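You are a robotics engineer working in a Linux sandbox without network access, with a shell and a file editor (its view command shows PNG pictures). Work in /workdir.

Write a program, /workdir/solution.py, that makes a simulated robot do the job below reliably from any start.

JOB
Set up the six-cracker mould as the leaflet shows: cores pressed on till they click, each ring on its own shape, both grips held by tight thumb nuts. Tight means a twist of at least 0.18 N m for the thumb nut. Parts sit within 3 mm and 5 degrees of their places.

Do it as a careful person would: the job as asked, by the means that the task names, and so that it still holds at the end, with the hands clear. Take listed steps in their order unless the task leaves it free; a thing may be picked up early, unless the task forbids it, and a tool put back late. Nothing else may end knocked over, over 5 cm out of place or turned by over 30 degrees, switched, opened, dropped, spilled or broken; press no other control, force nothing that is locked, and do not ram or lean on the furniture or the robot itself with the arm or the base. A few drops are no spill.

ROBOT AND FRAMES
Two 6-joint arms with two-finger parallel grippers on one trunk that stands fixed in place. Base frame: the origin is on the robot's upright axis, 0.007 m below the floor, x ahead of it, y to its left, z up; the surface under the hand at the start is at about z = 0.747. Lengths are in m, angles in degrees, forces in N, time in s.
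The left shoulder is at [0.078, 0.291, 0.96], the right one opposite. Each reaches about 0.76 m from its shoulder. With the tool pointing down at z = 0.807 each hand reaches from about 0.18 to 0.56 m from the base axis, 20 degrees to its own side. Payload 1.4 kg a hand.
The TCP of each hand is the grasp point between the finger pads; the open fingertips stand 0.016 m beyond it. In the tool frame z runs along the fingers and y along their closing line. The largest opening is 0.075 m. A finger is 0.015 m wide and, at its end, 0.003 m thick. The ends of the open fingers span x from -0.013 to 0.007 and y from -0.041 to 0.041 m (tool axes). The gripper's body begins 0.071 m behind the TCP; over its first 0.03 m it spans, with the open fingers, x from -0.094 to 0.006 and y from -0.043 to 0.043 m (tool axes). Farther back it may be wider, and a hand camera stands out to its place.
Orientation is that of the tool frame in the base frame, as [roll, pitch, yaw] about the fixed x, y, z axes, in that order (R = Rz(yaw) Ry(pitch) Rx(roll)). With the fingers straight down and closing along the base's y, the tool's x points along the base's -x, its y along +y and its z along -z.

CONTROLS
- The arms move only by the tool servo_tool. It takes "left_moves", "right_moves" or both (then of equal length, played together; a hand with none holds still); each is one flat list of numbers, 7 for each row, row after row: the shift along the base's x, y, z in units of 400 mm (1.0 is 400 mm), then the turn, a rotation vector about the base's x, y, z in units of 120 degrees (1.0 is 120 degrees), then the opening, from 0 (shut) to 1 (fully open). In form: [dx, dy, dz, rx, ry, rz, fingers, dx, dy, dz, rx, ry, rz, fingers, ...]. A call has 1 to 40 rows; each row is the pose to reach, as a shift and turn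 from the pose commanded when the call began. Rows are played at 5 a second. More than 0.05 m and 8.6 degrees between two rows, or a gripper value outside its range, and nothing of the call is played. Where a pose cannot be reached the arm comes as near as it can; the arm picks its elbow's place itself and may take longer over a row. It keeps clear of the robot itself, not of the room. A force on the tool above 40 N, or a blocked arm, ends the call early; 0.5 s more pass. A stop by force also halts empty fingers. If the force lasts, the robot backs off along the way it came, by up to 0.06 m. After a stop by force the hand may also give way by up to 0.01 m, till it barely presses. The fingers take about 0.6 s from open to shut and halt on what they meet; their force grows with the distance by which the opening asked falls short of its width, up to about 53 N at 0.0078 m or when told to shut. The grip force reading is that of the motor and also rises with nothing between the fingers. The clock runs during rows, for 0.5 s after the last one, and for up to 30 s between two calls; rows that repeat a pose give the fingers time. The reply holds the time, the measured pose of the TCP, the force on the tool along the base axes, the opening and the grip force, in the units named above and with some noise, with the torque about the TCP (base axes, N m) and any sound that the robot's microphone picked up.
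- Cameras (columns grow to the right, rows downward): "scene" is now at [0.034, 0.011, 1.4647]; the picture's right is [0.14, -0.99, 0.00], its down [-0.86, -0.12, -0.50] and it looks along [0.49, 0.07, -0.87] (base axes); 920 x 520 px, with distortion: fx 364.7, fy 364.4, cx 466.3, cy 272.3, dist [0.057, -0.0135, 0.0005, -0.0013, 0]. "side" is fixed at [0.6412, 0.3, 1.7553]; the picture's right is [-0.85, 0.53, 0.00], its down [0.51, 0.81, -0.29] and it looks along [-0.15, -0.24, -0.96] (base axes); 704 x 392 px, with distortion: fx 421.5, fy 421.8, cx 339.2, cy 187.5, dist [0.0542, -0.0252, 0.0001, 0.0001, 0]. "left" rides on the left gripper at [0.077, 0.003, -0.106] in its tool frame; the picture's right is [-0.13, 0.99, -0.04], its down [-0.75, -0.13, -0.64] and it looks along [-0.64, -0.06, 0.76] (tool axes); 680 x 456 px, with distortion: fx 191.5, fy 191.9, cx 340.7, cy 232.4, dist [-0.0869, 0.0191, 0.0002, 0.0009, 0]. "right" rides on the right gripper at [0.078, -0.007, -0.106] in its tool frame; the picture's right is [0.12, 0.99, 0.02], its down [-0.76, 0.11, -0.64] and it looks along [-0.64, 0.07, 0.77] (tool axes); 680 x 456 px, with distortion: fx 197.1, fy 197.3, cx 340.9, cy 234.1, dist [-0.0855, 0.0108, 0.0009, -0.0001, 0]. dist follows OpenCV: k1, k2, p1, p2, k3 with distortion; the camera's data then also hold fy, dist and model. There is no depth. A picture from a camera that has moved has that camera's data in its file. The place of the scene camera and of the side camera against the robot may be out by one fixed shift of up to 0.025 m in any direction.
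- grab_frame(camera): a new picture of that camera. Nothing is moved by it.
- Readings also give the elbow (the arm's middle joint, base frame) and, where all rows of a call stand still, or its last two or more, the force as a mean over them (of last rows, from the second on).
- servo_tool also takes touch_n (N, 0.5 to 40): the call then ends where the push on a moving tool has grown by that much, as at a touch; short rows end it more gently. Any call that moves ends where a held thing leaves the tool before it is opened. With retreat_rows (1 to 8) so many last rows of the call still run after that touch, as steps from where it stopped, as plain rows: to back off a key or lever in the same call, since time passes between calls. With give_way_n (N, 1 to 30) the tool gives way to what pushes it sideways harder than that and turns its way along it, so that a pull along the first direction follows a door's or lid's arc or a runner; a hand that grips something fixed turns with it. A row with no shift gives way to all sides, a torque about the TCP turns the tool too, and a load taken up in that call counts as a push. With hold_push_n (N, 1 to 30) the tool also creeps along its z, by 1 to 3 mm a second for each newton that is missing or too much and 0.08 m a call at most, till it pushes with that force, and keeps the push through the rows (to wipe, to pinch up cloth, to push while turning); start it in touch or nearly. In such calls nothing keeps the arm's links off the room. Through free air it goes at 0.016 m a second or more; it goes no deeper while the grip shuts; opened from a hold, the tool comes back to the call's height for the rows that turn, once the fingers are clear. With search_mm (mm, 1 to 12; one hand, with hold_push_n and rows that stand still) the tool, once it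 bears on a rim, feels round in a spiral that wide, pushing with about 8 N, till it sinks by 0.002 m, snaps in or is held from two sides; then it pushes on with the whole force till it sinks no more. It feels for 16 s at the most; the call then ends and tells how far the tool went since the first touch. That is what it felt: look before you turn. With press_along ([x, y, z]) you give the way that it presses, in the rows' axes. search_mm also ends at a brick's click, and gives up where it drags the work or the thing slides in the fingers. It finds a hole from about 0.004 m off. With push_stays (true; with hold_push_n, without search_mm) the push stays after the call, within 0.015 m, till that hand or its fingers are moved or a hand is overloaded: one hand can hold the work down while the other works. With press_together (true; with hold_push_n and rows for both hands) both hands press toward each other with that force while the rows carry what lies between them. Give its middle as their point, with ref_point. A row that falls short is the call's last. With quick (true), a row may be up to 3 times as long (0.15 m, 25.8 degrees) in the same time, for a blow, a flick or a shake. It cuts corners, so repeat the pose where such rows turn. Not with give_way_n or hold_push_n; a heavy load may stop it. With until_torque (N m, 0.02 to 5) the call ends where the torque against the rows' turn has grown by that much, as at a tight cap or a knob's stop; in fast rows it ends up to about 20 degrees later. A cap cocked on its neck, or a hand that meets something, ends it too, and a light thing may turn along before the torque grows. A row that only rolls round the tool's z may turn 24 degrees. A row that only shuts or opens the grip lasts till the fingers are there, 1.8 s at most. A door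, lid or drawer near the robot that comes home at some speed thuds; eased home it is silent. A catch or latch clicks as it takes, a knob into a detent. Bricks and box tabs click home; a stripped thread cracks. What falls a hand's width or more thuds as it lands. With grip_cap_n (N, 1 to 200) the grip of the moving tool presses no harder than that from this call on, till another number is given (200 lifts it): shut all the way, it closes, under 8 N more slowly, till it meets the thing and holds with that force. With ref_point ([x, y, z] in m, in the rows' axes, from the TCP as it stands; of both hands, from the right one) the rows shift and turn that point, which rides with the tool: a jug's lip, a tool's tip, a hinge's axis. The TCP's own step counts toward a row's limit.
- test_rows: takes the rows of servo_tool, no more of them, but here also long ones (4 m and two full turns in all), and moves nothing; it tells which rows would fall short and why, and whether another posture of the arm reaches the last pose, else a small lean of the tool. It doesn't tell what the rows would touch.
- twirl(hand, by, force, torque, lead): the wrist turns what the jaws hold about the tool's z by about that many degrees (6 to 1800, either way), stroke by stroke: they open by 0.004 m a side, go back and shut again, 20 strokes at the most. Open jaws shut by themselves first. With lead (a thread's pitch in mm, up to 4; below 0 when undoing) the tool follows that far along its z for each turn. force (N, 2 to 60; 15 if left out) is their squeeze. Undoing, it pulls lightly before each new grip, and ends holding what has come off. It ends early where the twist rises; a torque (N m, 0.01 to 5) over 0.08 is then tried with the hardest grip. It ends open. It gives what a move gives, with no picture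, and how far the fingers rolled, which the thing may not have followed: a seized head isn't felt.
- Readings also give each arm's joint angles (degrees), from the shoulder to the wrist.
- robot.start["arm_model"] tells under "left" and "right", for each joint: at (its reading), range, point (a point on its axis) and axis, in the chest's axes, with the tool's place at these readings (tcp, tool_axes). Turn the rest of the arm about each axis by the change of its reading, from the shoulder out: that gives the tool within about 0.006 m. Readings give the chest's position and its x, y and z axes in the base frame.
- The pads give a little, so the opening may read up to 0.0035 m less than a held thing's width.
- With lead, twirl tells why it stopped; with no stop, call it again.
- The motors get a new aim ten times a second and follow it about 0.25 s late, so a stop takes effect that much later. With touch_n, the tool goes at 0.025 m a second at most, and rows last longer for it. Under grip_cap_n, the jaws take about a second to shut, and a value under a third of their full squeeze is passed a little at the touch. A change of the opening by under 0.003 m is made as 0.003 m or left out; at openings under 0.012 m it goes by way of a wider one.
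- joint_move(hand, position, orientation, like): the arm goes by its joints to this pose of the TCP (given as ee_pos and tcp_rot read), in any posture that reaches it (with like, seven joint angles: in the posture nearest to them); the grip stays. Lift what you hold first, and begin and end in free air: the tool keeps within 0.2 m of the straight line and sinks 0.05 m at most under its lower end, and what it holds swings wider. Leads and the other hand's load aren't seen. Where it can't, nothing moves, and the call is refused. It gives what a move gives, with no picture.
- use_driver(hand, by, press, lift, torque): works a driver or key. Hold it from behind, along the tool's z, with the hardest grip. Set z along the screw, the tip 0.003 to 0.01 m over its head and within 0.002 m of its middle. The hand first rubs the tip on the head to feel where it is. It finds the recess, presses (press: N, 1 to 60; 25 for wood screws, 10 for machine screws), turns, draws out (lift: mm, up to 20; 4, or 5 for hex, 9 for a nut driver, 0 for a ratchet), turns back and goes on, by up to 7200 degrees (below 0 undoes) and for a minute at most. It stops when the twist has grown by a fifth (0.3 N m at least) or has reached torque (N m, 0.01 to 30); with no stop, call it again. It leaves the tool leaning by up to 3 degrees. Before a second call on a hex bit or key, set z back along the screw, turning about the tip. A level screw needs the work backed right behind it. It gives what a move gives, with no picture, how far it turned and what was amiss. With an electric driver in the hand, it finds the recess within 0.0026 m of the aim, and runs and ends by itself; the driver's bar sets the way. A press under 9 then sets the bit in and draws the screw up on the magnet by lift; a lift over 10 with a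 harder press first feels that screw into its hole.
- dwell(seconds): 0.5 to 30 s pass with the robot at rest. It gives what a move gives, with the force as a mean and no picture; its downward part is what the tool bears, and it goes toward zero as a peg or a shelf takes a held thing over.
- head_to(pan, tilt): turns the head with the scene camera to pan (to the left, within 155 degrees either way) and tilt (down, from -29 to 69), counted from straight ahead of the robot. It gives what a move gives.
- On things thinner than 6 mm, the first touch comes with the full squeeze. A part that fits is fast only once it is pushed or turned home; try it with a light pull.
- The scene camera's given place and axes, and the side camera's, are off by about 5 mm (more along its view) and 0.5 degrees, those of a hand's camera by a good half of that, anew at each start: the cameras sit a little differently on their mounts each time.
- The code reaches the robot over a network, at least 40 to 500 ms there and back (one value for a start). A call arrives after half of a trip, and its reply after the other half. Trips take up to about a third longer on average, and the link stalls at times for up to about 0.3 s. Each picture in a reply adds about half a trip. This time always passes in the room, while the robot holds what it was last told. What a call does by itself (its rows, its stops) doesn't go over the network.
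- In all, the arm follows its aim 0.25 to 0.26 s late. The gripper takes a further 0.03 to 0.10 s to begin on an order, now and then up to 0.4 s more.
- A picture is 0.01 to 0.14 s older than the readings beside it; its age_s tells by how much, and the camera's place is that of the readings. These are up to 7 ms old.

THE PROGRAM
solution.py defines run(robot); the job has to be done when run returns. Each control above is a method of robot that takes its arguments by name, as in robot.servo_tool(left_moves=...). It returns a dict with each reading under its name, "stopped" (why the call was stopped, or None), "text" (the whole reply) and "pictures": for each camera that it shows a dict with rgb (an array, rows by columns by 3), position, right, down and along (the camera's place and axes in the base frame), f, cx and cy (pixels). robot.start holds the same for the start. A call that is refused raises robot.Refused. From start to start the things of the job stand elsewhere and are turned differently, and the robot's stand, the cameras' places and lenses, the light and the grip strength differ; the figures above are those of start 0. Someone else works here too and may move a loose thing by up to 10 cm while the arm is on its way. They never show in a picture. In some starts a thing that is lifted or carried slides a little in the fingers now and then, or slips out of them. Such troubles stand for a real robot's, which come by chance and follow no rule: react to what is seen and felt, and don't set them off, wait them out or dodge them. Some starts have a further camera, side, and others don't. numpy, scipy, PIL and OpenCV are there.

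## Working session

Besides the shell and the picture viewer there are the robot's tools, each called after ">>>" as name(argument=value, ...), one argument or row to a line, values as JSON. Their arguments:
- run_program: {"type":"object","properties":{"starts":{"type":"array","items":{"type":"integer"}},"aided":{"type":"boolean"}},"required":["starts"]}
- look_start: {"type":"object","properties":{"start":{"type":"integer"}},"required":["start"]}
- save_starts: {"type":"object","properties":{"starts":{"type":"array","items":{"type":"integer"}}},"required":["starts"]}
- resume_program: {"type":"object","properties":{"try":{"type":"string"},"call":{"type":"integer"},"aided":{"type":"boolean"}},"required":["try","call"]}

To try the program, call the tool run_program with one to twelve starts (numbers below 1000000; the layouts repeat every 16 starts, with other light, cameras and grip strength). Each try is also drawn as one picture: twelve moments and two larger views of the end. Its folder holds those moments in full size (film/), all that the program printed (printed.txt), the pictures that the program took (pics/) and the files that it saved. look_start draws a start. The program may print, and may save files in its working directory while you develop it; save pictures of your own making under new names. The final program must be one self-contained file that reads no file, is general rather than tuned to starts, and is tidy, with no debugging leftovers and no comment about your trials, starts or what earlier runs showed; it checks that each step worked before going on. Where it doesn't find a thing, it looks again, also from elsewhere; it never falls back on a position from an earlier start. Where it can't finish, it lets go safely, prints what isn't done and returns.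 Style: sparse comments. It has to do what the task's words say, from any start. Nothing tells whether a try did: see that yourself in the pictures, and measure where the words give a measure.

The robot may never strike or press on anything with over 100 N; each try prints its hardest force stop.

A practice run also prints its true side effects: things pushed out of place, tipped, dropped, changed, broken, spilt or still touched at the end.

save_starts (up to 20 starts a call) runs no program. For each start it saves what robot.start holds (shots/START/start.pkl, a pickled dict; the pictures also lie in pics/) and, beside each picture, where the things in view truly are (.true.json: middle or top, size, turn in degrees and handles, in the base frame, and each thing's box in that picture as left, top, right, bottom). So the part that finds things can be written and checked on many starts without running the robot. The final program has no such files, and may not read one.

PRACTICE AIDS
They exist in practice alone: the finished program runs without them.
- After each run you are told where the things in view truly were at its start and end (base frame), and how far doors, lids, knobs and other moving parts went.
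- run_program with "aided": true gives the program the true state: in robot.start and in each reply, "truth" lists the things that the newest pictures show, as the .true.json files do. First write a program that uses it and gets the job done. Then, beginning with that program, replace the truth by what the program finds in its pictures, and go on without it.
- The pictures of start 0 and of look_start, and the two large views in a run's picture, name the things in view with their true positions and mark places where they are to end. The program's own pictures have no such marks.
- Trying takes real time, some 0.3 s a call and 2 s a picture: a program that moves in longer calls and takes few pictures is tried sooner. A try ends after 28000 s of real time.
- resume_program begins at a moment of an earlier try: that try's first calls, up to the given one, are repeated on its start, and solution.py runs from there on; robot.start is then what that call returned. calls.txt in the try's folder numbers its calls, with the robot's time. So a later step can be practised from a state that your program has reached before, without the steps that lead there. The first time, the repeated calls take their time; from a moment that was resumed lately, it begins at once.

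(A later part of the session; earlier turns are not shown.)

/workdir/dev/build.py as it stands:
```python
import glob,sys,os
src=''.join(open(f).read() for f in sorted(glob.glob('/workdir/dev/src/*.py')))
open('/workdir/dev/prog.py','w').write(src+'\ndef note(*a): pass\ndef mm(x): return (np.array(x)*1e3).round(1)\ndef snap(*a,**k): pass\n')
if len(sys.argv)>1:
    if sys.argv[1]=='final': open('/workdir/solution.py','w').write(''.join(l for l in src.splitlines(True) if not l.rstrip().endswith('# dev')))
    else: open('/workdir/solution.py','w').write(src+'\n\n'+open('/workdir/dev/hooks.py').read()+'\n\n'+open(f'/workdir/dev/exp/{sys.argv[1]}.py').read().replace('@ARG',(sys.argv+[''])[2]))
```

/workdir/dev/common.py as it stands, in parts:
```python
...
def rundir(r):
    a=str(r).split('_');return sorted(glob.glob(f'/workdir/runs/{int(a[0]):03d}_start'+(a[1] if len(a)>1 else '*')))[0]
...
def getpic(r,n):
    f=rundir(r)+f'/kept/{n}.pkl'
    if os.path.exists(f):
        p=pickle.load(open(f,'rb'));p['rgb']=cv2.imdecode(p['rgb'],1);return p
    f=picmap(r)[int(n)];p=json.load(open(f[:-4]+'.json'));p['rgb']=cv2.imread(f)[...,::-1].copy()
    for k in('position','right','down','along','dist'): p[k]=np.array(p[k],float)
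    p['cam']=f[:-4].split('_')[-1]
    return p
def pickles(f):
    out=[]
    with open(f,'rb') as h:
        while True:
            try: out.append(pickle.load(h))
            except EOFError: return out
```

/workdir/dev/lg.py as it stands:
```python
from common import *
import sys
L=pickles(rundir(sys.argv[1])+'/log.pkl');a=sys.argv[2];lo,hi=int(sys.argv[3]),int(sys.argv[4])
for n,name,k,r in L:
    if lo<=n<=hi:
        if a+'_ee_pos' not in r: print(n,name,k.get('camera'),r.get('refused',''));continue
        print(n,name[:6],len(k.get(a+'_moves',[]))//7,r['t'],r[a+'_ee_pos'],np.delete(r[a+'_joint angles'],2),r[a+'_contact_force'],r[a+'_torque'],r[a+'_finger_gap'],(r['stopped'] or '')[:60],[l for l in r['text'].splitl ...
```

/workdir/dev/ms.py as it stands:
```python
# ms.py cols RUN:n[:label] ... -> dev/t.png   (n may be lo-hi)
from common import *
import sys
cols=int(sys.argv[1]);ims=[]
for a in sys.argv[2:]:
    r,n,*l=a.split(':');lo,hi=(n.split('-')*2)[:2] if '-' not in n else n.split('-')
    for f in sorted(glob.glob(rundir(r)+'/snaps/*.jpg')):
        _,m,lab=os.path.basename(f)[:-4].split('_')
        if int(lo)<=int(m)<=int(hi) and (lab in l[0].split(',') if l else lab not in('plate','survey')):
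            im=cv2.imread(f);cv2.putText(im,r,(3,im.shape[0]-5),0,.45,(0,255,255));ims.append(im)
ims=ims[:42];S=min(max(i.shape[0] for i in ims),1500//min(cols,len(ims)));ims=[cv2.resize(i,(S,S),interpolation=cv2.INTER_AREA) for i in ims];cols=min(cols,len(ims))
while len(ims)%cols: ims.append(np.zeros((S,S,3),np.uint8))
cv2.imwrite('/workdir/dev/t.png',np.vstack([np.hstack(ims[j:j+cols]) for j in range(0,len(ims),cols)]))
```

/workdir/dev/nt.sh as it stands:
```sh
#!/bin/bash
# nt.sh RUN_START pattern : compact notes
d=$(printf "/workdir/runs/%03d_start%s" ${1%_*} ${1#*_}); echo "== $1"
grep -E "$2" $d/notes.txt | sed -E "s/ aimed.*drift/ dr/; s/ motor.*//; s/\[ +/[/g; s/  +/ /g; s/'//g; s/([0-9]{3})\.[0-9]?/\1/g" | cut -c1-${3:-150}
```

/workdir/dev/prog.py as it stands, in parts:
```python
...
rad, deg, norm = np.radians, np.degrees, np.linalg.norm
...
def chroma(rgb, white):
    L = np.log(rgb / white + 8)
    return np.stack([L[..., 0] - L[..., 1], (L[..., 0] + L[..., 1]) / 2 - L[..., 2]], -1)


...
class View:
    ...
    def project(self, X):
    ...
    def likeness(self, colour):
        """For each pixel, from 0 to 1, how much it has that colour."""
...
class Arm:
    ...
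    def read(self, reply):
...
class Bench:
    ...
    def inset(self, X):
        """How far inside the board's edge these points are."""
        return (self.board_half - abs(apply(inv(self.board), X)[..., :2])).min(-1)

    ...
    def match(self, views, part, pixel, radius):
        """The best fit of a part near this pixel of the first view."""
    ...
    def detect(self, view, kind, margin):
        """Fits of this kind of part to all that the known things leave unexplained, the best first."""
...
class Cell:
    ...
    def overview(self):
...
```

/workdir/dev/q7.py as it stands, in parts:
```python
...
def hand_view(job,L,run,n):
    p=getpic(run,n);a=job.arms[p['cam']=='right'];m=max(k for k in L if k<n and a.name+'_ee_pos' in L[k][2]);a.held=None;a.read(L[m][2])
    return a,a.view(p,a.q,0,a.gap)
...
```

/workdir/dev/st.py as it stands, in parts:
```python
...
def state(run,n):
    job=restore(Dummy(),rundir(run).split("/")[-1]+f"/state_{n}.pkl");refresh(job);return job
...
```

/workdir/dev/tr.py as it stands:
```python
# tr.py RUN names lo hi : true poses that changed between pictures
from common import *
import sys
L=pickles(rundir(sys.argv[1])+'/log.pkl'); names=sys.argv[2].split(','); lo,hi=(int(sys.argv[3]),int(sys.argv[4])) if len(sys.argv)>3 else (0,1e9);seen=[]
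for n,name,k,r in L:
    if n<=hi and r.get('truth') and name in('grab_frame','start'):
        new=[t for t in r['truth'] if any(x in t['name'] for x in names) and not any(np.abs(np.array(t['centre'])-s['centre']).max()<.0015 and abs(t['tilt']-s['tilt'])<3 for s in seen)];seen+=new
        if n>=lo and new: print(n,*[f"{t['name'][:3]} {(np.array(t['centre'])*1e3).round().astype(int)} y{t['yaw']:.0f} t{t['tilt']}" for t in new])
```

```bash
cd /workdir; bash dev/nt.sh 41_116 'MOVE|TROUBLE|audit|weed|drawn|draw|confirm|press' | cut -c1-180 | head -64
```

```text
== 41_116
k 0.992 draw 0.000 board [167 276] strip 37.0
MOVE 63 core [348 283 767] tilt 90 cost 2.5 (left, 45, 76, None, [394, 272, 781], -255, 35)
MOVE 82 core [394 271 772] tilt 0 cost 0.2 (left, 20, -8, near left core, [509, 139, 804], -27, 20)
 press 13 [] [1.2, -0.2, 11.0] [0.2 0.8 -2.2]
 press 20 [heard: snap] [0.9, 1.7, 17.4] [-1.5 0.3 -4.1]
 confirm 103 near left core [0. -0.1 0.8] tilt 0.0 merit 0.42
MOVE 110 core [291 197 760] tilt 90 cost 5.3 (left, 0, 30, None, [393, 252, 776], 0, 0)
MOVE 130 core [393 252 767] tilt 90 cost 2.3 (left, -30, 88, None, [393, 263, 781], 59, 50)
MOVE 149 core [393 265 772] tilt 0 cost 0.2 (left, 20, -10, near middle core, [493, 64.2, 804], -27, 20)
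 press 13 [] [2.6, -1.9, 13.5] [-0.8 -0.2 -1.9]
 press 20 [] [0.3, -1.1, 20.3] [-1.6 1.8 -3.2]
 press 26 [heard: snap] [2.9, -1.6, 24.0] [-4.9 1.8 -6.5]
 confirm 174 near middle core [0. -0. 0.7] tilt 0.1 merit 0.47
MOVE 183 core [318 -49.4 768] tilt 90 cost 5.2 (right, 15, 60, None, [497, -163, 776], 0, 15)
MOVE 205 core [499 -164 769] tilt 90 cost 2.7 (right, 45, 89, None, [306, -133, 781], -255, 35)
MOVE 224 core [307 -141 771] tilt 0 cost 0.2 (left, 20, -62, near right core, [477, -11.1, 804], -42, 20)
 press 13 [] [2.8, -1.4, 11.7] [-2.1 0.4 -1.5]
 press 20 [heard: snap] [-2.4, 1.5, 18.2] [-3.4 0.6 -3.6]
 confirm 246 near right core [-0. -0.1 0.8] tilt 0.1 merit 0.44
MOVE 253 core [346 113 767] tilt 90 cost 5.3 (left, 15, -133, None, [391, 252, 776], -45, 15)
MOVE 272 core [393 254 768 ] tilt 90 cost 1.9 (left, 55, 45, None, [392, 257, 781], 90, 35)
MOVE 291 core [394 250 772] tilt 0 cost 0.3 (left, 25, -17, far left core, [586, 123, 804], -27, 25)
 press 13 [] [-6.3, 1.8, 11.0] [-2.6 0.1 -1.6]
 press 20 [] [2.1, -1.1, 19.8] [-4.6 0. -3.1]
 press 26 [heard: snap] [-2.2, 0.8, 24.9] [-7.5 -0.6 -7.3]
 confirm 317 far left core [0. -0.2 0.2] tilt 0.8 merit 0.64
MOVE 324 core [339 65.5 767] tilt 90 cost 3.0 (right, 45, 59, None, [365, 79.6, 780], -210, 39)
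TROUBLE 348 a core is not where it was seen [advance, <genexpr>, deliver, inspect, locate]
audit 352 MISSED core [0.374, 0.071, 0.791] t94; EXTRA core [0.238 -0.025 0.759]
TROUBLE 357 a core is not where it was seen [advance, <genexpr>, deliver, inspect, locate]
audit 364 MISSED core [0.374, 0.071, 0.791] t94
TROUBLE 369 a core is not where it was seen [advance, <genexpr>, deliver, inspect, locate]
audit 376 MISSED core [0.374, 0.071, 0.791] t94; EXTRA core [0.223 -0.098 0.759]
TROUBLE 381 a core is not where it was seen [advance, <genexpr>, deliver, inspect, locate]
audit 388 MISSED core [0.374, 0.071, 0.791] t94
TROUBLE 393 a core is not where it was seen [advance, <genexpr>, deliver, inspect, locate]
audit 400 MISSED core [0.374, 0.071, 0.791] t94
MOVE 405 core [376 72.6 772] tilt 0 cost 0.4 (left, 30, -27, far middle core, [570, 48.7, 804], -42, 30)
 press 13 [] [-4.0, 1.8, 11.9] [-2.2 1.4 -1.2]
 press 20 [heard: snap] [-1.3, 0.4, 19.0] [-5. 0.1 -4.1]
 confirm 426 far middle core [-0. -0. 0.8] tilt 0.3 merit 0.45
audit 428 MISSED core [0.57, 0.049, 0.814] t90
TROUBLE 442 no part for the far right core can be had [advance]
audit 446 MISSED core [0.57, 0.049, 0.814] t90; EXTRA core [0.491 -0.27 0.759]
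TROUBLE 451 a core is not where it was seen [advance, <genexpr>, deliver, inspect, locate]
audit 458 MISSED core [0.57, 0.049, 0.814] t90; EXTRA core [0.223 -0.098 0.759]
TROUBLE 463 a core is not where it was seen [advance, <genexpr>, deliver, inspect, locate]
audit 470 MISSED core [0.57, 0.049, 0.814] t90; EXTRA core [0.665 -0.42 0.759]
TROUBLE 471 a place cannot be looked at [advance, <genexpr>, deliver, inspect, look_at]
audit 474 MISSED core [0.57, 0.049, 0.814] t90; EXTRA core [0.238 -0.025 0.759]
TROUBLE 479 a core is not where it was seen [advance, <genexpr>, deliver, inspect, locate]
audit 486 MISSED core [0.57, 0.049, 0.814] t90; EXTRA core [0.331 0.398 0.759]
TROUBLE 491 a core is not where it was seen [advance, <genexpr>, deliver, inspect, locate]
audit 498 MISSED core [0.57, 0.049, 0.814] t90; EXTRA core [0.254 0.046 0.759]
TROUBLE 503 a core is not where it was seen [advance, <genexpr>, deliver, inspect, locate]
audit 510 MISSED core [0.57, 0.049, 0.814] t90; EXTRA core [0.668 -0.421 0.759]
TROUBLE 511 a place cannot be looked at [advance, <genexpr>, deliver, inspect, look_at]
audit 514 MISSED core [0.57, 0.049, 0.814] t90; EXTRA core [0.834 0.001 0.759]
TROUBLE 515 a place cannot be looked at [advance, <genexpr>, deliver, inspect, look_at]
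```

```bash
cd /workdir; cat dev/src/c_parts.py
```

```text
# ---------------------------------------------------------------- the parts, at their nominal size

PAD_PLACES = [("green", 0.040, 0.078), ("pink", 0.040, 0.0), ("yellow", 0.040, -0.078),
              ("yellow", -0.040, 0.078), ("pink", -0.040, 0.0), ("green", -0.040, -0.078)]
SIDES = {"green": 4, "pink": 6, "yellow": 32}
PAD_WIDTH = {"green": 0.0408, "pink": 0.0429, "yellow": 0.0444}
PAD_TURN = {"green": 0.0, "pink": np.pi / 6, "yellow": 0.0}
RING_WIDTH = {"green": 0.052, "pink": 0.054, "yellow": 0.0566}
PLATE_TOP, PLATE_FOOT, PIN_TOP, STUD_TOP, STUD_Y, DOWEL_X = -0.007, -0.022, 0.012, 0.025, 0.146, 0.045
BOARD_THICKNESS, NUT_TRAVEL = 0.009, 0.005
FIRM_TWIST = 0.28  # beyond the joints' friction: well over the 0.18 N m asked for
COUNTS = {"grip": 2, "green": 2, "pink": 2, "yellow": 2, "nut": 2, "core": 6}
SYMMETRY = {"grip": 180, "green": 90, "pink": 60}
SMALL = ("core", "nut")


def part_shape(kind, k):
    """A loose part about its middle, as it stands in the mould. A core's hole and a nut's collar are at the lower end."""
    if kind == "core":
        return [Prism("white", 24, k * 0.018, k * -0.013, k * 0.013, bevel=k * 0.0022)]
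    if kind == "nut":
        return [Prism("yellow", 24, k * 0.026, k * -0.0028, k * 0.0087, bevel=k * 0.0013)]
    if kind == "grip":
        return [Prism("brown", 4, k * 0.130, k * -0.010, k * 0.010, length=k * 0.036)]
    return [Prism(kind, SIDES[kind], k * RING_WIDTH[kind], k * -0.010, k * 0.010, k * 0.0027, turn=PAD_TURN[kind])]


def plate_shape(k):
    return [Prism("white", 4, k * 0.17, k * PLATE_FOOT, k * PLATE_TOP, length=k * 0.32)]


def pad_tops(k):
    """The coloured tops, in the plate's frame: origin between them, x away from the robot."""
    return [Prism(c, SIDES[c], k * PAD_WIDTH[c], 0, 0, centre=(k * x, k * y), turn=PAD_TURN[c]) for c, x, y in PAD_PLACES]


def plate_fittings(k):
    """What stands on the plate: pads, pins, dowels and studs."""
    posts = [(x, y, PIN_TOP) for _, x, y in PAD_PLACES]
    posts += [(x, y, PIN_TOP if x else STUD_TOP) for x in (-DOWEL_X, 0, DOWEL_X) for y in (-STUD_Y, STUD_Y)]
    return pad_tops(k) + [Prism("white", 8, k * 0.006, 0, k * top, centre=(k * x, k * y)) for x, y, top in posts]


class Part:
    """A part to be put in. It is inspected once it is known which way up it lies, and verified once a hand has seen it."""

    def __init__(self, kind, k, T, failures=0):
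        self.kind, self.shape, self.T = kind, part_shape(kind, k), T
        self.body = self.shape[0]
        self.half_height = k * 0.0075 if kind == "nut" else self.body.high
        self.half_width = self.body.offsets.min()
        self.bulk = self.body.points * [1, 1, 0] + np.sign(self.body.points) * self.half_height * UP
        self.pinch = UP * (0.0105 - self.half_height if kind == "nut" else 0.003)
        self.overhang = 0.002 * (kind == "nut")
        self.azimuths = rad(np.arange(0, 360, SYMMETRY.get(kind, 15)))
        self.small = kind in SMALL
        self.seat, self.inspected, self.verified, self.failures = None, not self.small, False, failures

    @property
    def middle(self):
        return self.T[:3, 3]

    @property
    def lying(self):
        return abs(self.T[2, 2]) < 0.5

    @property
    def upright(self):
        return self.T[2, 2] >= 0.5

    @property
    def points(self):
        return apply(self.T, self.bulk)

    def width(self, by_ends=False):
        return 2 * (self.half_height if by_ends else self.half_width)

    def distance(self, point):
        point = apply(inv(self.T), point)
        return max(*(self.body.normals @ point - self.body.offsets), abs(point[2]) - self.half_height)

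    def attitudes(self):
        """The ways in which it may rest, as far as is known."""
        if not self.inspected:
            return [np.eye(3)] + [rot_z(a) @ rot_y(np.pi / 2) for a in rad(np.arange(0, 180, 15))]
        if not self.small:
            return [rot_z(a) for a in rad(np.arange(0, SYMMETRY.get(self.kind, 1), 5 if self.kind == "grip" else 10))]
        if self.lying:
            return [rot_z(angle_of(self.T[:, 2]) + a) @ rot_y(np.pi / 2) for a in rad(np.arange(-45, 46, 15))]
        return [rot_x(0 if self.upright else np.pi)]

    def settle(self, level):
        """It has been left on a surface, where it rocks onto its nearest face."""
        if self.lying:
            R, height = rot_z(angle_of(self.T[:, 2])) @ rot_y(np.pi / 2), self.half_width
        else:
            R, height = rot_z(yaw_of(self.T)), self.half_height
        self.T, self.inspected = pose([*self.middle[:2], level + height], R), not self.small

    def __str__(self):
        return self.kind + " ring" * (self.kind in SIDES)


class Seat:
    """Where a part goes on the plate. It meets its pin, pad or stud at entry above that, and is clear of all at clear."""

    def __init__(self, kind, k, place, entry, clear):
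        self.kind, self.place, self.entry, self.clear = kind, pose(k * np.array(place)), k * entry, k * clear
        self.part, self.done = None, False
        self.small = kind in SMALL
        self.sunk = 0.55 * self.entry if self.small else 0.0026
        steps = 0.0012 * np.array([0, 0, 0, 1, -1, 0, 2, -2, 3, -3])
        self.tries = 0.6 * np.r_[0, steps, steps] if kind == "nut" else steps

    @property
    def finished(self):
        """Whether there is nothing more to do here: the part is home, or it is in and has been tried often enough."""
        return self.done or self.part is not None and self.part.failures > 3

    def vacate(self):
        self.part.seat, self.part.inspected = None, not self.small
        self.part, self.done = None, False

    def hand_for(self, plate, T, hold):
        """The hand pose near T at which a part, held so, is in this seat."""
        goal = plate @ self.place
        off = inv(goal) @ T @ hold
        if tilt_of(off) > rad(14):
            raise Trouble(f"a {self.kind} has turned in the fingers")
        turn = np.cross(off[:3, 2], UP) - UP * (wrap(yaw_of(off), rad(SYMMETRY[self.kind])) if self.kind in SYMMETRY else 0)
        R = rot(goal[:3, :3] @ turn) @ T[:3, :3]
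        return pose(goal[:3, 3] - R @ hold[:3, 3], R)

    def __str__(self):
        x, y = np.sign(self.place[:2, 3]).astype(int)
        return f"{['', 'far ', 'near '][x]}{['middle', 'left', 'right'][y]} {self.kind}{' ring' * (self.kind in SIDES)}"


def leaflet_steps(k):
    return [[Seat("core", k, (x, y, 0.013), 0.0098, 0.010) for _, x, y in PAD_PLACES],
            [Seat(colour, k, (x, y, 0.003), 0.007, 0.033) for colour, x, y in PAD_PLACES],
            [Seat("grip", k, (0, y, 0.003), 0.031, 0.032) for y in (STUD_Y, -STUD_Y)],
            [Seat("nut", k, (0, y, 0.0258), 0.0064, 0.007) for y in (STUD_Y, -STUD_Y)]]


def darkest_spot(view, T, spots, inner, outer):
    """The spot at which circles of the inner radii are darkest against those of the outer ones, and by what share."""
    circle = heading(rad(np.arange(0, 360, 20)))
    hole, rim = (np.log(view.sample(view.rgb, view.project(apply(T, spots[:, None] + np.vstack([r * circle for r in radii]))))[..., 1] + 5)
                 for radii in (inner, outer))
    depth = np.minimum(rim, np.percentile(rim, 30, axis=1, keepdims=True)).mean(1) - hole.mean(1)
    return spots[depth.argmax()], 1 - np.exp(-depth.max())


def squareness(view, part):
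    """How squarely a camera looks at the nearer end of a part."""
    eye = apply(inv(part.T), view.eye)
    return (abs(eye[2]) - part.half_height) / norm(eye)


def is_reversed(view, part):
    """Whether a part's ends are the other way round than thought. A nut's bore shows farther out on the collar's side."""
    end, r = np.sign(apply(inv(part.T), view.eye)[2]), part.half_width
    if part.kind == "nut":
        spots = end * np.arange(0.003, 0.011, 0.0004)[:, None] * UP
        measure = abs(darkest_spot(view, part.T @ pose(part.body.centre), spots, (0.001, 0.002), (0.0055,))[0][2]) / (0.52 * r)
    else:
        measure = darkest_spot(view, part.T, disc(0.003, 0.0007, [end * part.half_height]), (0.1 * r, 0.22 * r), (0.65 * r,))[1] / 0.25
    note('  hole', part, 'tilt %.0f cos %.2f measure %.2f' % (deg(tilt_of(part.T)), squareness(view, part), measure))  # dev
    return (measure > 1) == (end > 0)


def find_bore(view, nut, T):
    """A nut's pose, shifted across the line of sight to where its bore shows."""
    spot, darkness = darkest_spot(view, T, disc(0.006, 0.0005, [nut.half_height]), (0.001, 0.002), (0.0055,))
    spots = apply(T, disc(0.005, 0.0003) + spot)
    light = view.sample(view.rgb, view.project(spots))[:, 1]
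    dark, bright = np.percentile(light, (10, 65))
    sight = np.average(spots, 0, np.clip(0.7 - (light - dark) / (bright - dark + 1), 1e-6, 0.4)) - view.eye
    mouth = apply(T, nut.half_height * UP) - view.eye
    return shifted(T, sight * norm(mouth) / norm(sight) - mouth), darkness


def find_plate(view, z, k, slack, others=()):
    """Pose of the plate from any two of its pads, or None. slack: how wrong the camera's pose may be, about 0.1 to 1."""
    shape, spots = pad_tops(k), {}
    for colour in SIDES:
        centres, areas = view.blobs(colour, 25)
        places = view.on_level(centres, z) if len(centres) else np.zeros((0, 3))
        spots[colour] = [p for p, a in zip(places, areas) if 0.1 < a * (view.pixel_size(p) / 0.04) ** 2 < 4]
    guesses = []
    for (c1, *p1), (c2, *p2) in itertools.combinations(PAD_PLACES, 2):
        model = k * np.array([p1 + [0], p2 + [0]])
        for a, b in itertools.product(spots[c1], spots[c2]):
            stretch = norm(b - a) / norm(model[1] - model[0])
            R = rot_z(angle_of(b - a) - angle_of(model[1] - model[0]))
            if abs(stretch - 1) < 0.1 + 0.25 * slack and R[0, 0] > 0:
                origin = (a + b) / 2 - stretch * R @ model.mean(0)
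                pads = [(c, origin + stretch * k * R @ [x, y, 0]) for c, x, y in PAD_PLACES]
                support = sum(max([0] + [1 - norm(p - s) / 0.025 for s in spots[c]]) for c, p in pads)
                guesses.append((support, pose(view.eye + (origin - view.eye) / stretch, R)))
    sigma = [0.05, 0.05, 0.05, 0.08 * slack, 0.08 * slack, 0.2]
    reaches = (10, 7, 5, 3, 2) if slack > 0.5 else (5, 3, 2)
    fits = [Fit([view], shape, T, sigma, others, reaches) for support, T in sorted(guesses, key=lambda g: -g[0])[:3] if support > 2.4]
    best = max(fits, key=lambda f: f.share, default=None)
    return best if best and best.share > 0.35 else None
```

```bash
cd /workdir; awk '/^STATE 3(1|2)[0-9]/,/^STATE 35/' runs/041_start116/notes.txt | cut -c1-160; python3 dev/tr.py 41_116 core 318 352 | cut -c1-330 | tail -12; python3 dev/ms.py 6 41_116:320-372
```

```text
STATE 320 4 0 0 0
  align 4 [-1.5  1.5  0. ]
  locate core [-1.1 -1.5 -0.8] tilt 90 merit 0.54
  hole core tilt 90 cos 0.67 measure 1.89
MOVE 324 core [339.3  65.5 767.3] tilt 90 cost 3.0 ('right', 45, 59, 'None', [365.8, 79.6, 780.6], -210, 39)
  align 4 [ 0.  -1.5  0. ]
  locate core [ 0.1  0.2 -0. ] tilt 90 merit 0.94
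  locate core [-3.1 -8.1  4.8] tilt 90 merit 0.53
  landed [ 7.1  2.7 -6.1] opening 37.9
  locate core [ 0.3  1.5 -0.5] tilt 90 merit 0.55
  landed [-1.6 -1.1  0.3] opening 37.9
  held [-0.1 -0.  -0.5] [-0.   0.2 -0. ] merit 0.22 gap -1.9
  held [-0.1  0.  -0. ] [0.  0.1 0. ] merit 0.08 gap -1.9
  set down [-1.6  1.   9.6] tilt 4
  align 4 [1.5 1.5 0. ]
  locate core [ 8.  -6.4 -6.4] tilt 90 merit 0.25
TROUBLE 348 a core is not where it was seen ['advance', '<genexpr>', 'deliver', 'inspect', 'locate']
plate [ 0.  -0.  -0.   0.   0.  -0.1] 0.96
audit 352 MISSED core [0.374, 0.071, 0.791] t94; EXTRA core [ 0.238 -0.025  0.759]
STATE 353 4 0 0 0
336 mou [337  61 803] y149 t88 mou [325  37 807] y-175 t2
338 mou [378  69 802] y167 t11 mou [379  69 830] y-112 t79
346 mou [378  68 770] y168 t0 mou [374  71 791] y-120 t94
```

View /workdir/dev/t.png

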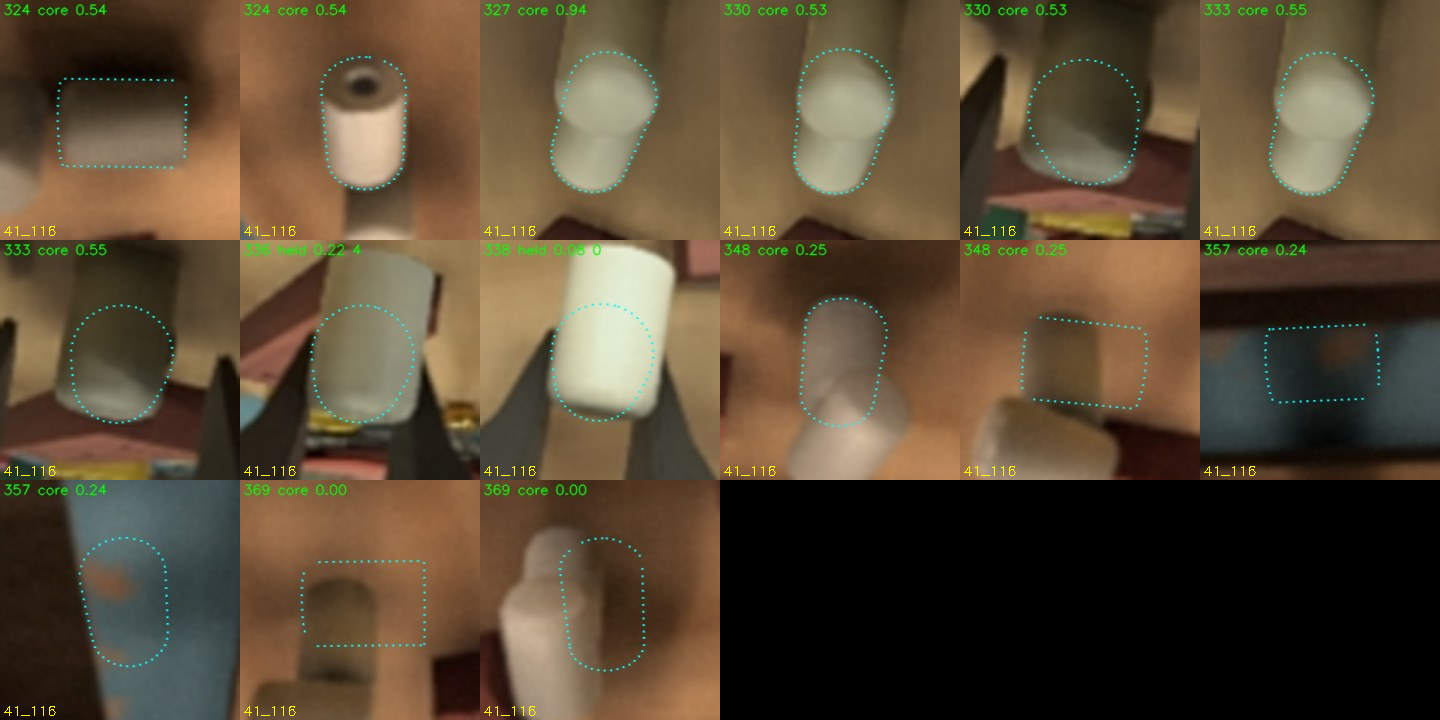

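```bash
cd /workdir; cat dev/tr.py; python3 dev/lg.py 41_116 right 324 348 | cut -c1-200
```

```text
# tr.py RUN names lo hi : true poses that changed between pictures
from common import *
import sys
L=pickles(rundir(sys.argv[1])+'/log.pkl'); names=sys.argv[2].split(','); lo,hi=(int(sys.argv[3]),int(sys.argv[4])) if len(sys.argv)>3 else (0,1e9);seen=[]
for n,name,k,r in L:
    if n<=hi and r.get('truth') and name in('grab_frame','start'):
        new=[t for t in r['truth'] if any(x in t['name'] for x in names) and not any(np.abs(np.array(t['centre'])-s['centre']).max()<.0015 and abs(t['tilt']-s['tilt'])<3 for s in seen)];seen+=new
        if n>=lo and new: print(n,*[f"{t['name'][:3]} {(np.array(t['centre'])*1e3).round().astype(int)} y{t['yaw']:.0f} t{t['tilt']}" for t in new])
324 grab_frame left 
325 servo_ 0 488.3 [0.3547, -0.3007, 1.1196] [  0.1 -14.9  90.8  64.4  90.3   0.1] [1.2, 0.7, -1.3] [-0.02, -0.07, -0.05] 0.0749  []
326 servo_ 17 492.4 [0.3388, 0.0722, 0.8616] [ 50.2  20.5 123.3 -14.9  78.3 -12.3] [0.4, -0.5, 2.9] [-0.08, 0.07, 0.01] 0.0749  []
327 grab_frame right 
328 servo_ 3 494.1 [0.3383, 0.0726, 0.8618] [ 50.2  20.5 123.3 -14.9  78.3 -12.3] [0.5, 0.4, 1.1] [0.03, 0.06, 0.0] 0.0381  []
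329 servo_ 7 496.1 [0.3279, 0.0668, 0.7876] [ 52.   31.4 126.8 -26.4  82.1 -10.2] [1.7, -0.9, 3.0] [-0.05, 0.05, 0.08] 0.0381  []
330 grab_frame right 
331 servo_ 4 497.7 [0.3264, 0.0662, 0.8185] [ 51.2  25.8 124.7 -17.3  79.5 -12. ] [-0.1, 1.4, -1.2] [0.0, 0.02, -0.03] 0.0381  []
332 servo_ 7 499.7 [0.3267, 0.059, 0.7938] [ 51.3  29.3 128.7 -26.5  81.7 -10.4] [1.4, 0.1, 1.6] [-0.06, 0.05, 0.02] 0.0381  []
333 grab_frame right 
334 servo_ 3 501.3 [0.3265, 0.0592, 0.7939] [ 51.3  29.3 128.7 -26.5  81.5 -10.4] [0.2, -0.6, 0.2] [0.02, -0.01, 0.03] 0.016  []
335 servo_ 5 502.9 [0.3244, 0.0578, 0.8324] [ 50.1  22.4 126.1 -15.2  77.5 -12.8] [0.3, 1.7, -4.8] [0.02, -0.06, -0.11] 0.016  []
336 grab_frame right 
337 servo_ 24 508.6 [0.3552, 0.0911, 0.8228] [ 67.6  59.3  62.8  60.7 121.3 -86.4] [-2.7, -5.3, 1.1] [-0.01, 0.03, -0.03] 0.016  []
338 grab_frame right 
339 servo_ 7 510.8 [0.3536, 0.0906, 0.7876] [ 69.4  64.1  65.9  53.3 128.5 -83.5] [-0.7, 1.1, 3.3] [-0.12, 0.11, 0.01] 0.016  []
340 servo_ 3 512.0 [0.3546, 0.0901, 0.7872] [ 69.4  64.   66.3  52.8 128.7 -83.8] [0.3, 5.5, 3.9] [-0.07, 0.02, -0.03] 0.016  []
341 servo_ 2 513.0 [0.3533, 0.0902, 0.7887] [ 69.5  64.   66.1  53.1 129.  -83.6] [0.2, 1.5, -0.3] [-0.01, 0.06, -0.01] 0.016  []
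342 servo_ 3 514.4 [0.3538, 0.0901, 0.7876] [ 69.5  64.   66.3  53.  128.9 -83.6] [0.2, 0.1, 1.5] [-0.01, -0.06, 0.01] 0.0368  []
343 servo_ 4 515.8 [0.3525, 0.0896, 0.8204] [ 68.5  60.2  63.2  60.9 124.1 -85.8] [-1.7, -2.3, -1.7] [0.01, -0.05, 0.02] 0.0368  []
344 servo_ 28 522.1 [0.354, -0.2999, 1.1234] [  0.3 -14.8  90.   65.   90.3  -0.4] [2.6, 1.3, 4.3] [-0.08, 0.08, 0.0] 0.0368  []
345 servo_ 0 525.4 [0.354, -0.3003, 1.1227] [  0.2 -14.8  90.1  65.   90.3  -0.4] [1.1, 0.8, 2.3] [-0.06, 0.06, 0.04] 0.0368  []
346 grab_frame left 
347 servo_ 0 529.5 [0.354, -0.3003, 1.1227] [  0.2 -14.8  90.1  65.   90.3  -0.4] [0.9, 0.4, 2.1] [-0.06, 0.0, -0.01] 0.0368  []
348 grab_frame left 
```

```bash
cd /workdir
cat dev/hooks.py | head -90; cat dev/st.py dev/q7.py | head -50; cat > dev/u1.py <<'E'
# merits of core locates followed / not followed by a dismissal
import glob,re,numpy as np
ok=[];bad=[]
for f in sorted(glob.glob('/workdir/runs/0[34][0178]_*/notes.txt')):
    if int(f.split('/')[3][:3])<37: continue
    L=open(f).read().split('\n')
    for a,b in zip(L,L[1:]):
        m=re.match(r'  locate core \[(.*)\] tilt (\d+) merit (.*)',a)
        if m: (bad if 'not where' in b else ok).append((float(m[3]),int(m[2]),f.split('/')[3],m[1]))
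for t in (0,90,180):
    v=np.array([o[0] for o in ok if abs(o[1]-t)<30]);print(t,len(v),np.percentile(v,[0,1,2,5,10,25,50]).round(2))
print(sorted(bad))
E
python3 dev/u1.py
```

```text
# ======== dev only
import pickle as _pk, os as _os, time as _time, traceback as _tb
np.set_printoptions(precision=4, suppress=True, linewidth=170)
class Logged:
    def __init__(s, r, pics=False):
        _R[0] = s; s._t0 = _time.time(); s.limit = 1e9; s._pics = pics; s._r = r; s.start = r.start; s.Refused = r.Refused; s.n = 0; s.truth = r.start.get('truth'); s.last = r.start
        s._f = open('log.pkl', 'wb'); _pk.dump((0, 'start', {}, {a: b for a, b in r.start.items() if a != 'pictures'}), s._f)
    def __getattr__(s, name):
        def call(**k):
            if _time.time() - s._t0 > s.limit: raise RuntimeError('time limit')
            s.n += 1
            try: r = getattr(s._r, name)(**k)
            except s.Refused as e:
                _pk.dump((s.n, name, k, {'refused': str(e)}), s._f); s._f.flush(); raise
            if r.get('truth'): s.truth = r['truth']
            if s._pics and name == 'grab_frame':
                p = dict(r['pictures'][k['camera']]); p['rgb'] = cv2.imencode('.png', np.asarray(p['rgb'], np.uint8))[1]; p['cam'] = k['camera']
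                _os.makedirs('kept', exist_ok=True); _pk.dump(p, open(f'kept/{s.n}.pkl', 'wb'))
            if 'left_ee_pos' in r: s.last = r
            _pk.dump((s.n, name, k, {a: b for a, b in r.items() if a != 'pictures'}), s._f); s._f.flush()
            return r
        return call
def note(*a):
    with open('notes.txt', 'a') as f: print(*a, file=f)
def keep(name, x):
    with open(name + '.pkl', 'ab') as f: _pk.dump(x, f)
class _P(_pk.Pickler):
    def persistent_id(s, o):
        if isinstance(o, Logged): return '#robot'
        if isinstance(o, type) and globals().get(o.__name__) is o and o.__module__ == Logged.__module__: return o.__name__
    def reducer_override(s, o):
        if type(o).__module__ == Logged.__module__ and globals().get(type(o).__name__) is type(o):
            import copyreg; return copyreg._reconstructor, (type(o), object, None), o.__dict__
        return NotImplemented
def save(job, label=''):
    r = job.robot; r.dwell(seconds=0.5)
    with open(f'state_{r.n}.pkl', 'wb') as f: _P(f).dump(job)
    note('STATE', r.n, label)
def restore(robot, path):
    class U(_pk.Unpickler):
        def persistent_load(s, i): return robot if i == '#robot' else globals()[i]
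    robot.n = int(path.split('_')[-1][:-4])
    return U(open('/workdir/runs/' + path, 'rb')).load()
def mm(x): return (np.array(x) * 1e3).round(1)
_R = [None]
def snap(view, items, label, half=None):
    try:
        pts = [view.project(apply(T, outline(view, shape, T, gap=2.0)[0])) for shape, T in items]
        al = np.vstack(pts); H, W = view.blind.shape; al = al[(al[:, 0] > 0) & (al[:, 0] < W) & (al[:, 1] > 0) & (al[:, 1] < H)]
        c = (al.min(0) + al.max(0)) / 2 if len(al) else np.array([W, H]) / 2
        h = int(half or (max(np.ptp(al, axis=0).max() * 0.55 + 15, 36) if len(al) else 200)); S = 480 if half else 240
        x0, y0 = int(c[0]) - h, int(c[1]) - h; k = S / (2 * h)
        im = np.pad(view.rgb[..., ::-1].astype(np.uint8), ((600, 600), (600, 600), (0, 0)))[y0 + 600:y0 + 2 * h + 600, x0 + 600:x0 + 2 * h + 600]
        im = cv2.resize(im, (S, S), interpolation=cv2.INTER_CUBIC)
        for u in (al - [x0, y0] + .5) * k - .5: cv2.circle(im, tuple((u * 16).astype(int)), 8, (255, 255, 0), -1, cv2.LINE_AA, 4)
        n = _R[0].n; cv2.putText(im, f'{n} {label}', (3, 14), 0, 0.45, (0, 255, 0), 1, cv2.LINE_AA)
        _os.makedirs('snaps', exist_ok=True); i = len(_os.listdir('snaps'))
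        cv2.imwrite(f'snaps/{i:04d}_{n}_{label.split()[0]}.jpg', im, [cv2.IMWRITE_JPEG_QUALITY, 88])
    except Exception as e: note('snap failed', e)
_KIND = {'mould core': 'core', 'thumb nut': 'nut', 'wooden grip': 'grip', 'round ring': 'yellow', 'square ring': 'green', 'six-sided ring': 'pink'}
def audit(cell):
    T = [t for t in cell.robot.truth or [] if t['name'] in _KIND]; B = cell.bench; pairs = []
    for t in T:
        c = [p for p in B.parts if p.kind == _KIND[t['name']]]
        if c: pairs.append((t, min(c, key=lambda p: norm(p.middle - t['centre']))))
    if not pairs: return
    d = np.median([p.middle - t['centre'] for t, p in pairs], 0); out = []; used = []
    for t in T:
        c = [p for p in B.parts if p.kind == _KIND[t['name']] and p not in used and norm(p.middle - d - t['centre']) < 0.014]
        if c: used.append(min(c, key=lambda p: norm(p.middle - d - t['centre'])))
        else: out.append(f"MISSED {_KIND[t['name']]} {t['centre']} t{t['tilt']}")
    out += [f'EXTRA {p.kind} {p.middle.round(3)}' for p in B.loose if p not in used]
    if out: note('audit', cell.robot.n, '; '.join(out))
def refresh(job):
    for p in job.bench.parts:
        q = Part(p.kind, job.bench.k, p.T)
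        for a, b in q.__dict__.items():
            if a in ('shape', 'body', 'bulk', 'pinch', 'half_height') or a not in p.__dict__: setattr(p, a, b)
    for pal in [job.palette] + [a.palette for a in job.arms]: pal.update()
    for a in job.arms: a.errors = np.r_[a.errors, np.zeros(30 - len(a.errors))]; a.__dict__.setdefault('width', 0.075)
    job.setbacks, job.whim = 0, np.random.default_rng(0)
    job.bench.__dict__.setdefault('home', job.bench.board); job.bench.__dict__.setdefault('strip', 0.04)
    for s, t in zip(job.bench.seats, sum(leaflet_steps(job.bench.k), [])):
        for a, b in t.__dict__.items():
            if a not in ('part', 'done'): setattr(s, a, b)
import sys; sys.path.insert(0,'/workdir/dev')
import types
src=open('/workdir/dev/prog.py').read()+'\n'+open('/workdir/dev/hooks.py').read()
exec(compile(src,'prog','exec'),globals())
from common import rundir,pickles,getpic
class Dummy:
    Refused=Exception
def state(run,n):
    job=restore(Dummy(),rundir(run).split("/")[-1]+f"/state_{n}.pkl");refresh(job);return job
KIND=_KIND
def snap(*a,**k): pass
NOTES=[]
def note(*a): NOTES.append(' '.join(map(str,a)))
# tighten: plate-based point vs direct nut fit
from st import *
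import st,glob,re
def hand_view(job,L,run,n):
    p=getpic(run,n);a=job.arms[p['cam']=='right'];m=max(k for k in L if k<n and a.name+'_ee_pos' in L[k][2]);a.held=None;a.read(L[m][2])
    return a,a.view(p,a.q,0,a.gap)
if __name__=='__main__':
  ims=[]
  for d in sorted(glob.glob('runs/040_*')):
    run='40_'+d.split('start')[1];L={n:(name,k,r) for n,name,k,r in pickles(d+'/log.pkl')};o=[]
    for l in open(d+'/notes.txt'):
        if l.startswith('STATE'): s=int(l.split()[1])
        if l.startswith('tighten'):
            job=state(run,s);B=job.bench;seat=[x for x in B.steps[3] if str(x).startswith(l.split()[1])][0]
            n=min(k for k in L if k>s and L[k][0]=='grab_frame');a,v=hand_view(job,L,run,n)
            P=job.plate_seen(v)@seat.place;f=Fit([v],seat.part.shape,P,[.005,.005,.001,1e-3,1e-3,1e-3],(),(12,8,5,3,2));R=rot_z(azimuth_of(v.tool))
            o.append(f"{n} {mm((P-B.plate@seat.place)[:3,3]@R).round()} nut{mm((f.T-P)[:2,3]@R[:2,:2]).round()}")
    print(run,*o[:3],sep=' | ')
0 733 [0.09 0.28 0.31 0.37 0.43 0.54 0.65]
90 729 [-0.03  0.2   0.25  0.35  0.45  0.57  0.7 ]Traceback (most recent call last):
  File "/workdir/dev/u1.py", line 11, in <module>
    v=np.array([o[0] for o in ok if abs(o[1]-t)<30]);print(t,len(v),np.percentile(v,[0,1,2,5,10,25,50]).round(2))
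                                                                    ~~~~~~~~~~~~~^^^^^^^^^^^^^^^^^^^^^^
    return _quantile_unchecked(
        a, q, axis, out, overwrite_input, method, keepdims, weights)
    return _ureduce(a,
                    func=_quantile_ureduce_func,
    ...<5 lines>...
                    overwrite_input=overwrite_input,
                    method=method)
    r = func(a, **kwargs)
    result = _quantile(arr,
                       quantiles=q,
    ...<2 lines>...
                       out=out,
                       weights=wgt)
    slices_having_nans = np.isnan(arr[-1, ...])
                                  ~~~^^^^^^^^^
IndexError: index -1 is out of bounds for axis 0 with size 0
```

```bash
cd /workdir; sed -i 's/for t in (0,90,180)/for t in (0,90)/' dev/u1.py; python3 dev/u1.py | tail -1; ls runs/041_start112 | grep -v state; cat > dev/u2.py <<'E'
from q7 import *
run='41_112';L={n:(name,k,r) for n,name,k,r in pickles(rundir(run)+'/log.pkl')};ims=[]
job=state(run,100)
for n,X in ((93,(.432,-.15,.768)),(95,(.432,-.15,.768)),(145,(.504,-.185,.771)),(147,(.504,-.185,.771))):
    a,v=hand_view(job,L,run,n);u=v.project(np.array(X)).astype(int);s=np.s_[u[1]-40:u[1]+40,u[0]-40:u[0]+40]
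    c=chroma(v.rgb,v.palette.white)[s]
    ims.append(np.vstack([cv2.resize(np.clip(x,0,255).astype(np.uint8),(200,200)) for x in (v.rgb[s][...,::-1],*[np.dstack([y]*3) for y in (255*v.likeness('white')[s],400*c[...,0]+30,300*c[...,1])])]))
    print(a.name,v.palette.colours['board'].round(2).tolist(),v.palette.colours['yellow'].mean(0),v.palette.white,'core',c[36:44,36:44].mean((0,1)),'bg',np.median(c.reshape(-1,2),0))
cv2.imwrite('dev/t.png',np.hstack(ims))
E
python3 dev/build.py full "{}" >/dev/null; python3 dev/u2.py
```

```text
[(-0.01, 90, '041_start120', '13.3  5.3 -3. '), (0.15, 90, '041_start121', '-3.5  3.   2.6'), (0.17, 0, '040_start110', '  6.2 -12.1   1.5'), (0.2, 90, '040_start103', '-6.7 -2.9  1.8'), (0.23, 90, '041_start116', '-5.1 -5.8 -2.2'), (0.24, 0, '041_start112', '-0.4  0.1 -0.5'), (0.24, 90, '041_start116', ' -0.4 -12.1  -7.2'), (0.24, 90, '041_start116', ' 1.3 -6.5 -5.9'), (0.25, 0, '041_start112', '-0.4  0.  -0.8'), (0.25, 90, '041_start116', ' 8.  -6.4 -6.4')]
calls.txt
film
film.png
kept
log.pkl
notes.txt
pics
printed.txt
snaps
solution.py
right [[0.17000000178813934, 0.27000001072883606], [0.23000000417232513, 0.36000001430511475]] [0.1632 1.1069] [1.0737 0.9671 0.9583] core [0.1258 0.3112] bg [0.18   0.2973]
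right [[0.17000000178813934, 0.27000001072883606], [0.23000000417232513, 0.36000001430511475]] [0.1632 1.1069] [1.0737 0.9671 0.9583] core [0.1365 0.2472] bg [0.1897 0.328 ]
right [[0.17000000178813934, 0.27000001072883606], [0.23000000417232513, 0.36000001430511475]] [0.1632 1.1069] [1.0737 0.9671 0.9583] core [0.1137 0.2749] bg [0.1766 0.3086]
right [[0.17000000178813934, 0.27000001072883606], [0.23000000417232513, 0.36000001430511475]] [0.1632 1.1069] [1.0737 0.9671 0.9583] core [0.1308 0.2916] bg [0.1876 0.3617]
```

View /workdir/dev/t.png

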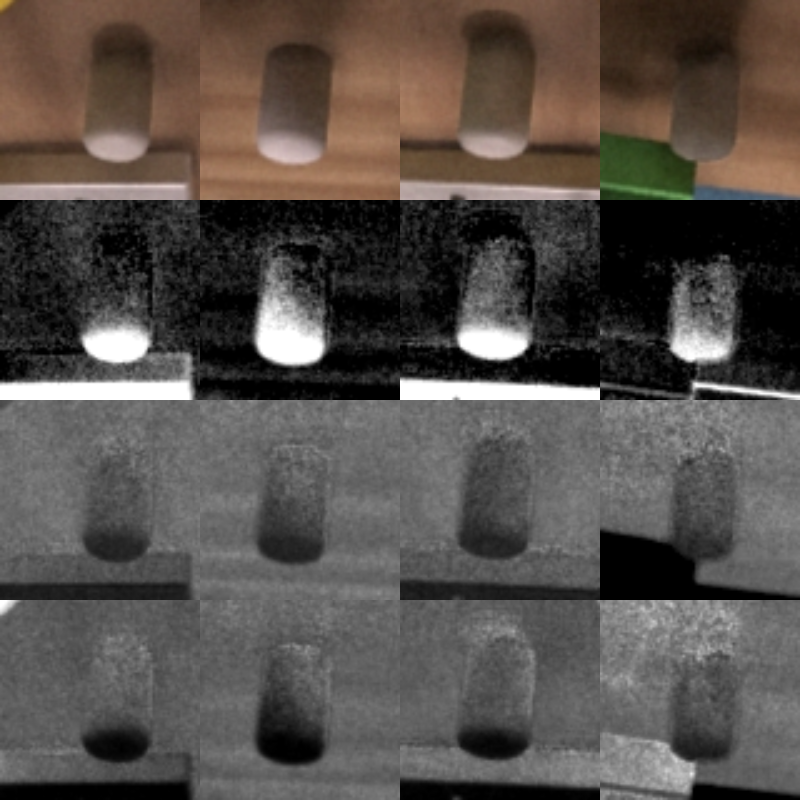

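```bash
cd /workdir; cat > dev/u3.py <<'E'
# head merits of true and false core candidates over many surveys
from st import *
import glob,sys
rows=[]
for d in sorted(glob.glob('runs/04[01]_*')):
    run=d[6:8]+'_'+d.split('start')[1];L={n:(name,k,r) for n,name,k,r in pickles(d+'/log.pkl')}
    S=[int(l.split()[1]) for l in open(d+'/notes.txt') if l.startswith('STATE') and l.split()[2]!='6'][:14:2]
    if run=='41_112': S+=[100,155]
    for s in S:
        job=state(run,s);B=job.bench;n=s-1
        if L[n][0]!='grab_frame' or L[n][1]['camera']!='scene': continue
        class R:
            def grab_frame(self,camera): return {'pictures':{'scene':getpic(run,n)}}
        job.robot=R();job.park=lambda a:None;v=job.overview()
        T=[t for t in L[n][2]['truth'] if t['name']=='mould core']
        B.parts=[p for p in B.parts if p.kind!='core' or p.seat]
        for f in B.detect(v,'core',0.05):
            t=min(T,key=lambda t:norm(f.T[:2,3]-t['centre'][:2]));true=norm(f.T[:2,3]-t['centre'][:2])<0.02
            rows.append((run,s,true,round(f.merit,2),round(B.inset(f.T[:3,3]),3),t['tilt']))
import pickle;pickle.dump(rows,open('/tmp/u3.pkl','wb'))
for name,sel in (('true standing',lambda r:r[2] and abs(r[5]-90)>45),('true lying on board',lambda r:r[2] and abs(r[5]-90)<45 and r[4]>0),('true off board',lambda r:r[2] and r[4]<=0),('false on board',lambda r:not r[2] and r[4]>0),('false off',lambda r:not r[2] and r[4]<=0)):
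    v=[r[3] for r in rows if sel(r)];print(name,len(v),v and np.percentile(v,[0,2,10,25,50,75,90,100]).round(2))
print([r for r in rows if r[0]=='41_112' and r[1] in (100,155)])
E
time python3 dev/u3.py 2>&1 | sed 's/np.float64//g; s/np.True_/T/g; s/np.False_/F/g' | tail -8
```

```text
true standing 291 [0.44 0.49 0.56 0.66 0.75 0.82 0.86 0.94]
true lying on board 268 [0.56 0.7  0.77 0.81 0.84 0.89 0.92 0.96]
true off board 19 [0.3  0.34 0.47 0.54 0.64 0.66 0.7  0.73]
false on board 9 [0.36 0.36 0.38 0.38 0.44 0.49 0.51 0.54]
false off 361 [0.3  0.3  0.31 0.32 0.36 0.4  0.43 0.57]
[('41_112', 100, T, (0.92), (0.061), 90), ('41_112', 100, T, (0.86), (0.022), 90), ('41_112', 100, T, (0.81), (0.053), 90), ('41_112', 100, T, (0.72), (0.021), 0), ('41_112', 100, T, (0.64), (-0.024), 90), ('41_112', 100, T, (0.53), (0.091), 0), ('41_112', 100, F, (0.45), (-0.055), 0), ('41_112', 100, F, (0.4), (-0.034), 90), ('41_112', 100, F, (0.39), (-0.034), 90), ('41_112', 100, T, (0.92), (0.061), 90), ('41_112', 100, T, (0.86), (0.022), 90), ('41_112', 100, T, (0.81), (0.053), 90), ('41_112', 100, T, (0.72), (0.021), 0), ('41_112', 100, T, (0.64), (-0.024), 90), ('41_112', 100, T, (0.53), (0.091), 0), ('41_112', 100, F, (0.45), (-0.055), 0), ('41_112', 100, F, (0.4), (-0.034), 90), ('41_112', 100, F, (0.39), (-0.034), 90), ('41_112', 155, T, (0.95), (0.061), 90), ('41_112', 155, T, (0.81), (0.053), 90), ('41_112', 155, T, (0.71), (0.02), 0), ('41_112', 155, T, (0.65), (0.074), 0), ('41_112', 155, T, (0.64), (-0.023), 90), ('41_112', 155, F, (0.5), (-0.055), 0), ('41_112', 155, T, (0.49), (0.091), 0), ('41_112', 155, F, (0.39), (-0.034), 90), ('41_112', 155, F, (0.31), (-0.028), 90)]
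real	1m32.858s
user	1m29.264s
sys	0m1.095s
```

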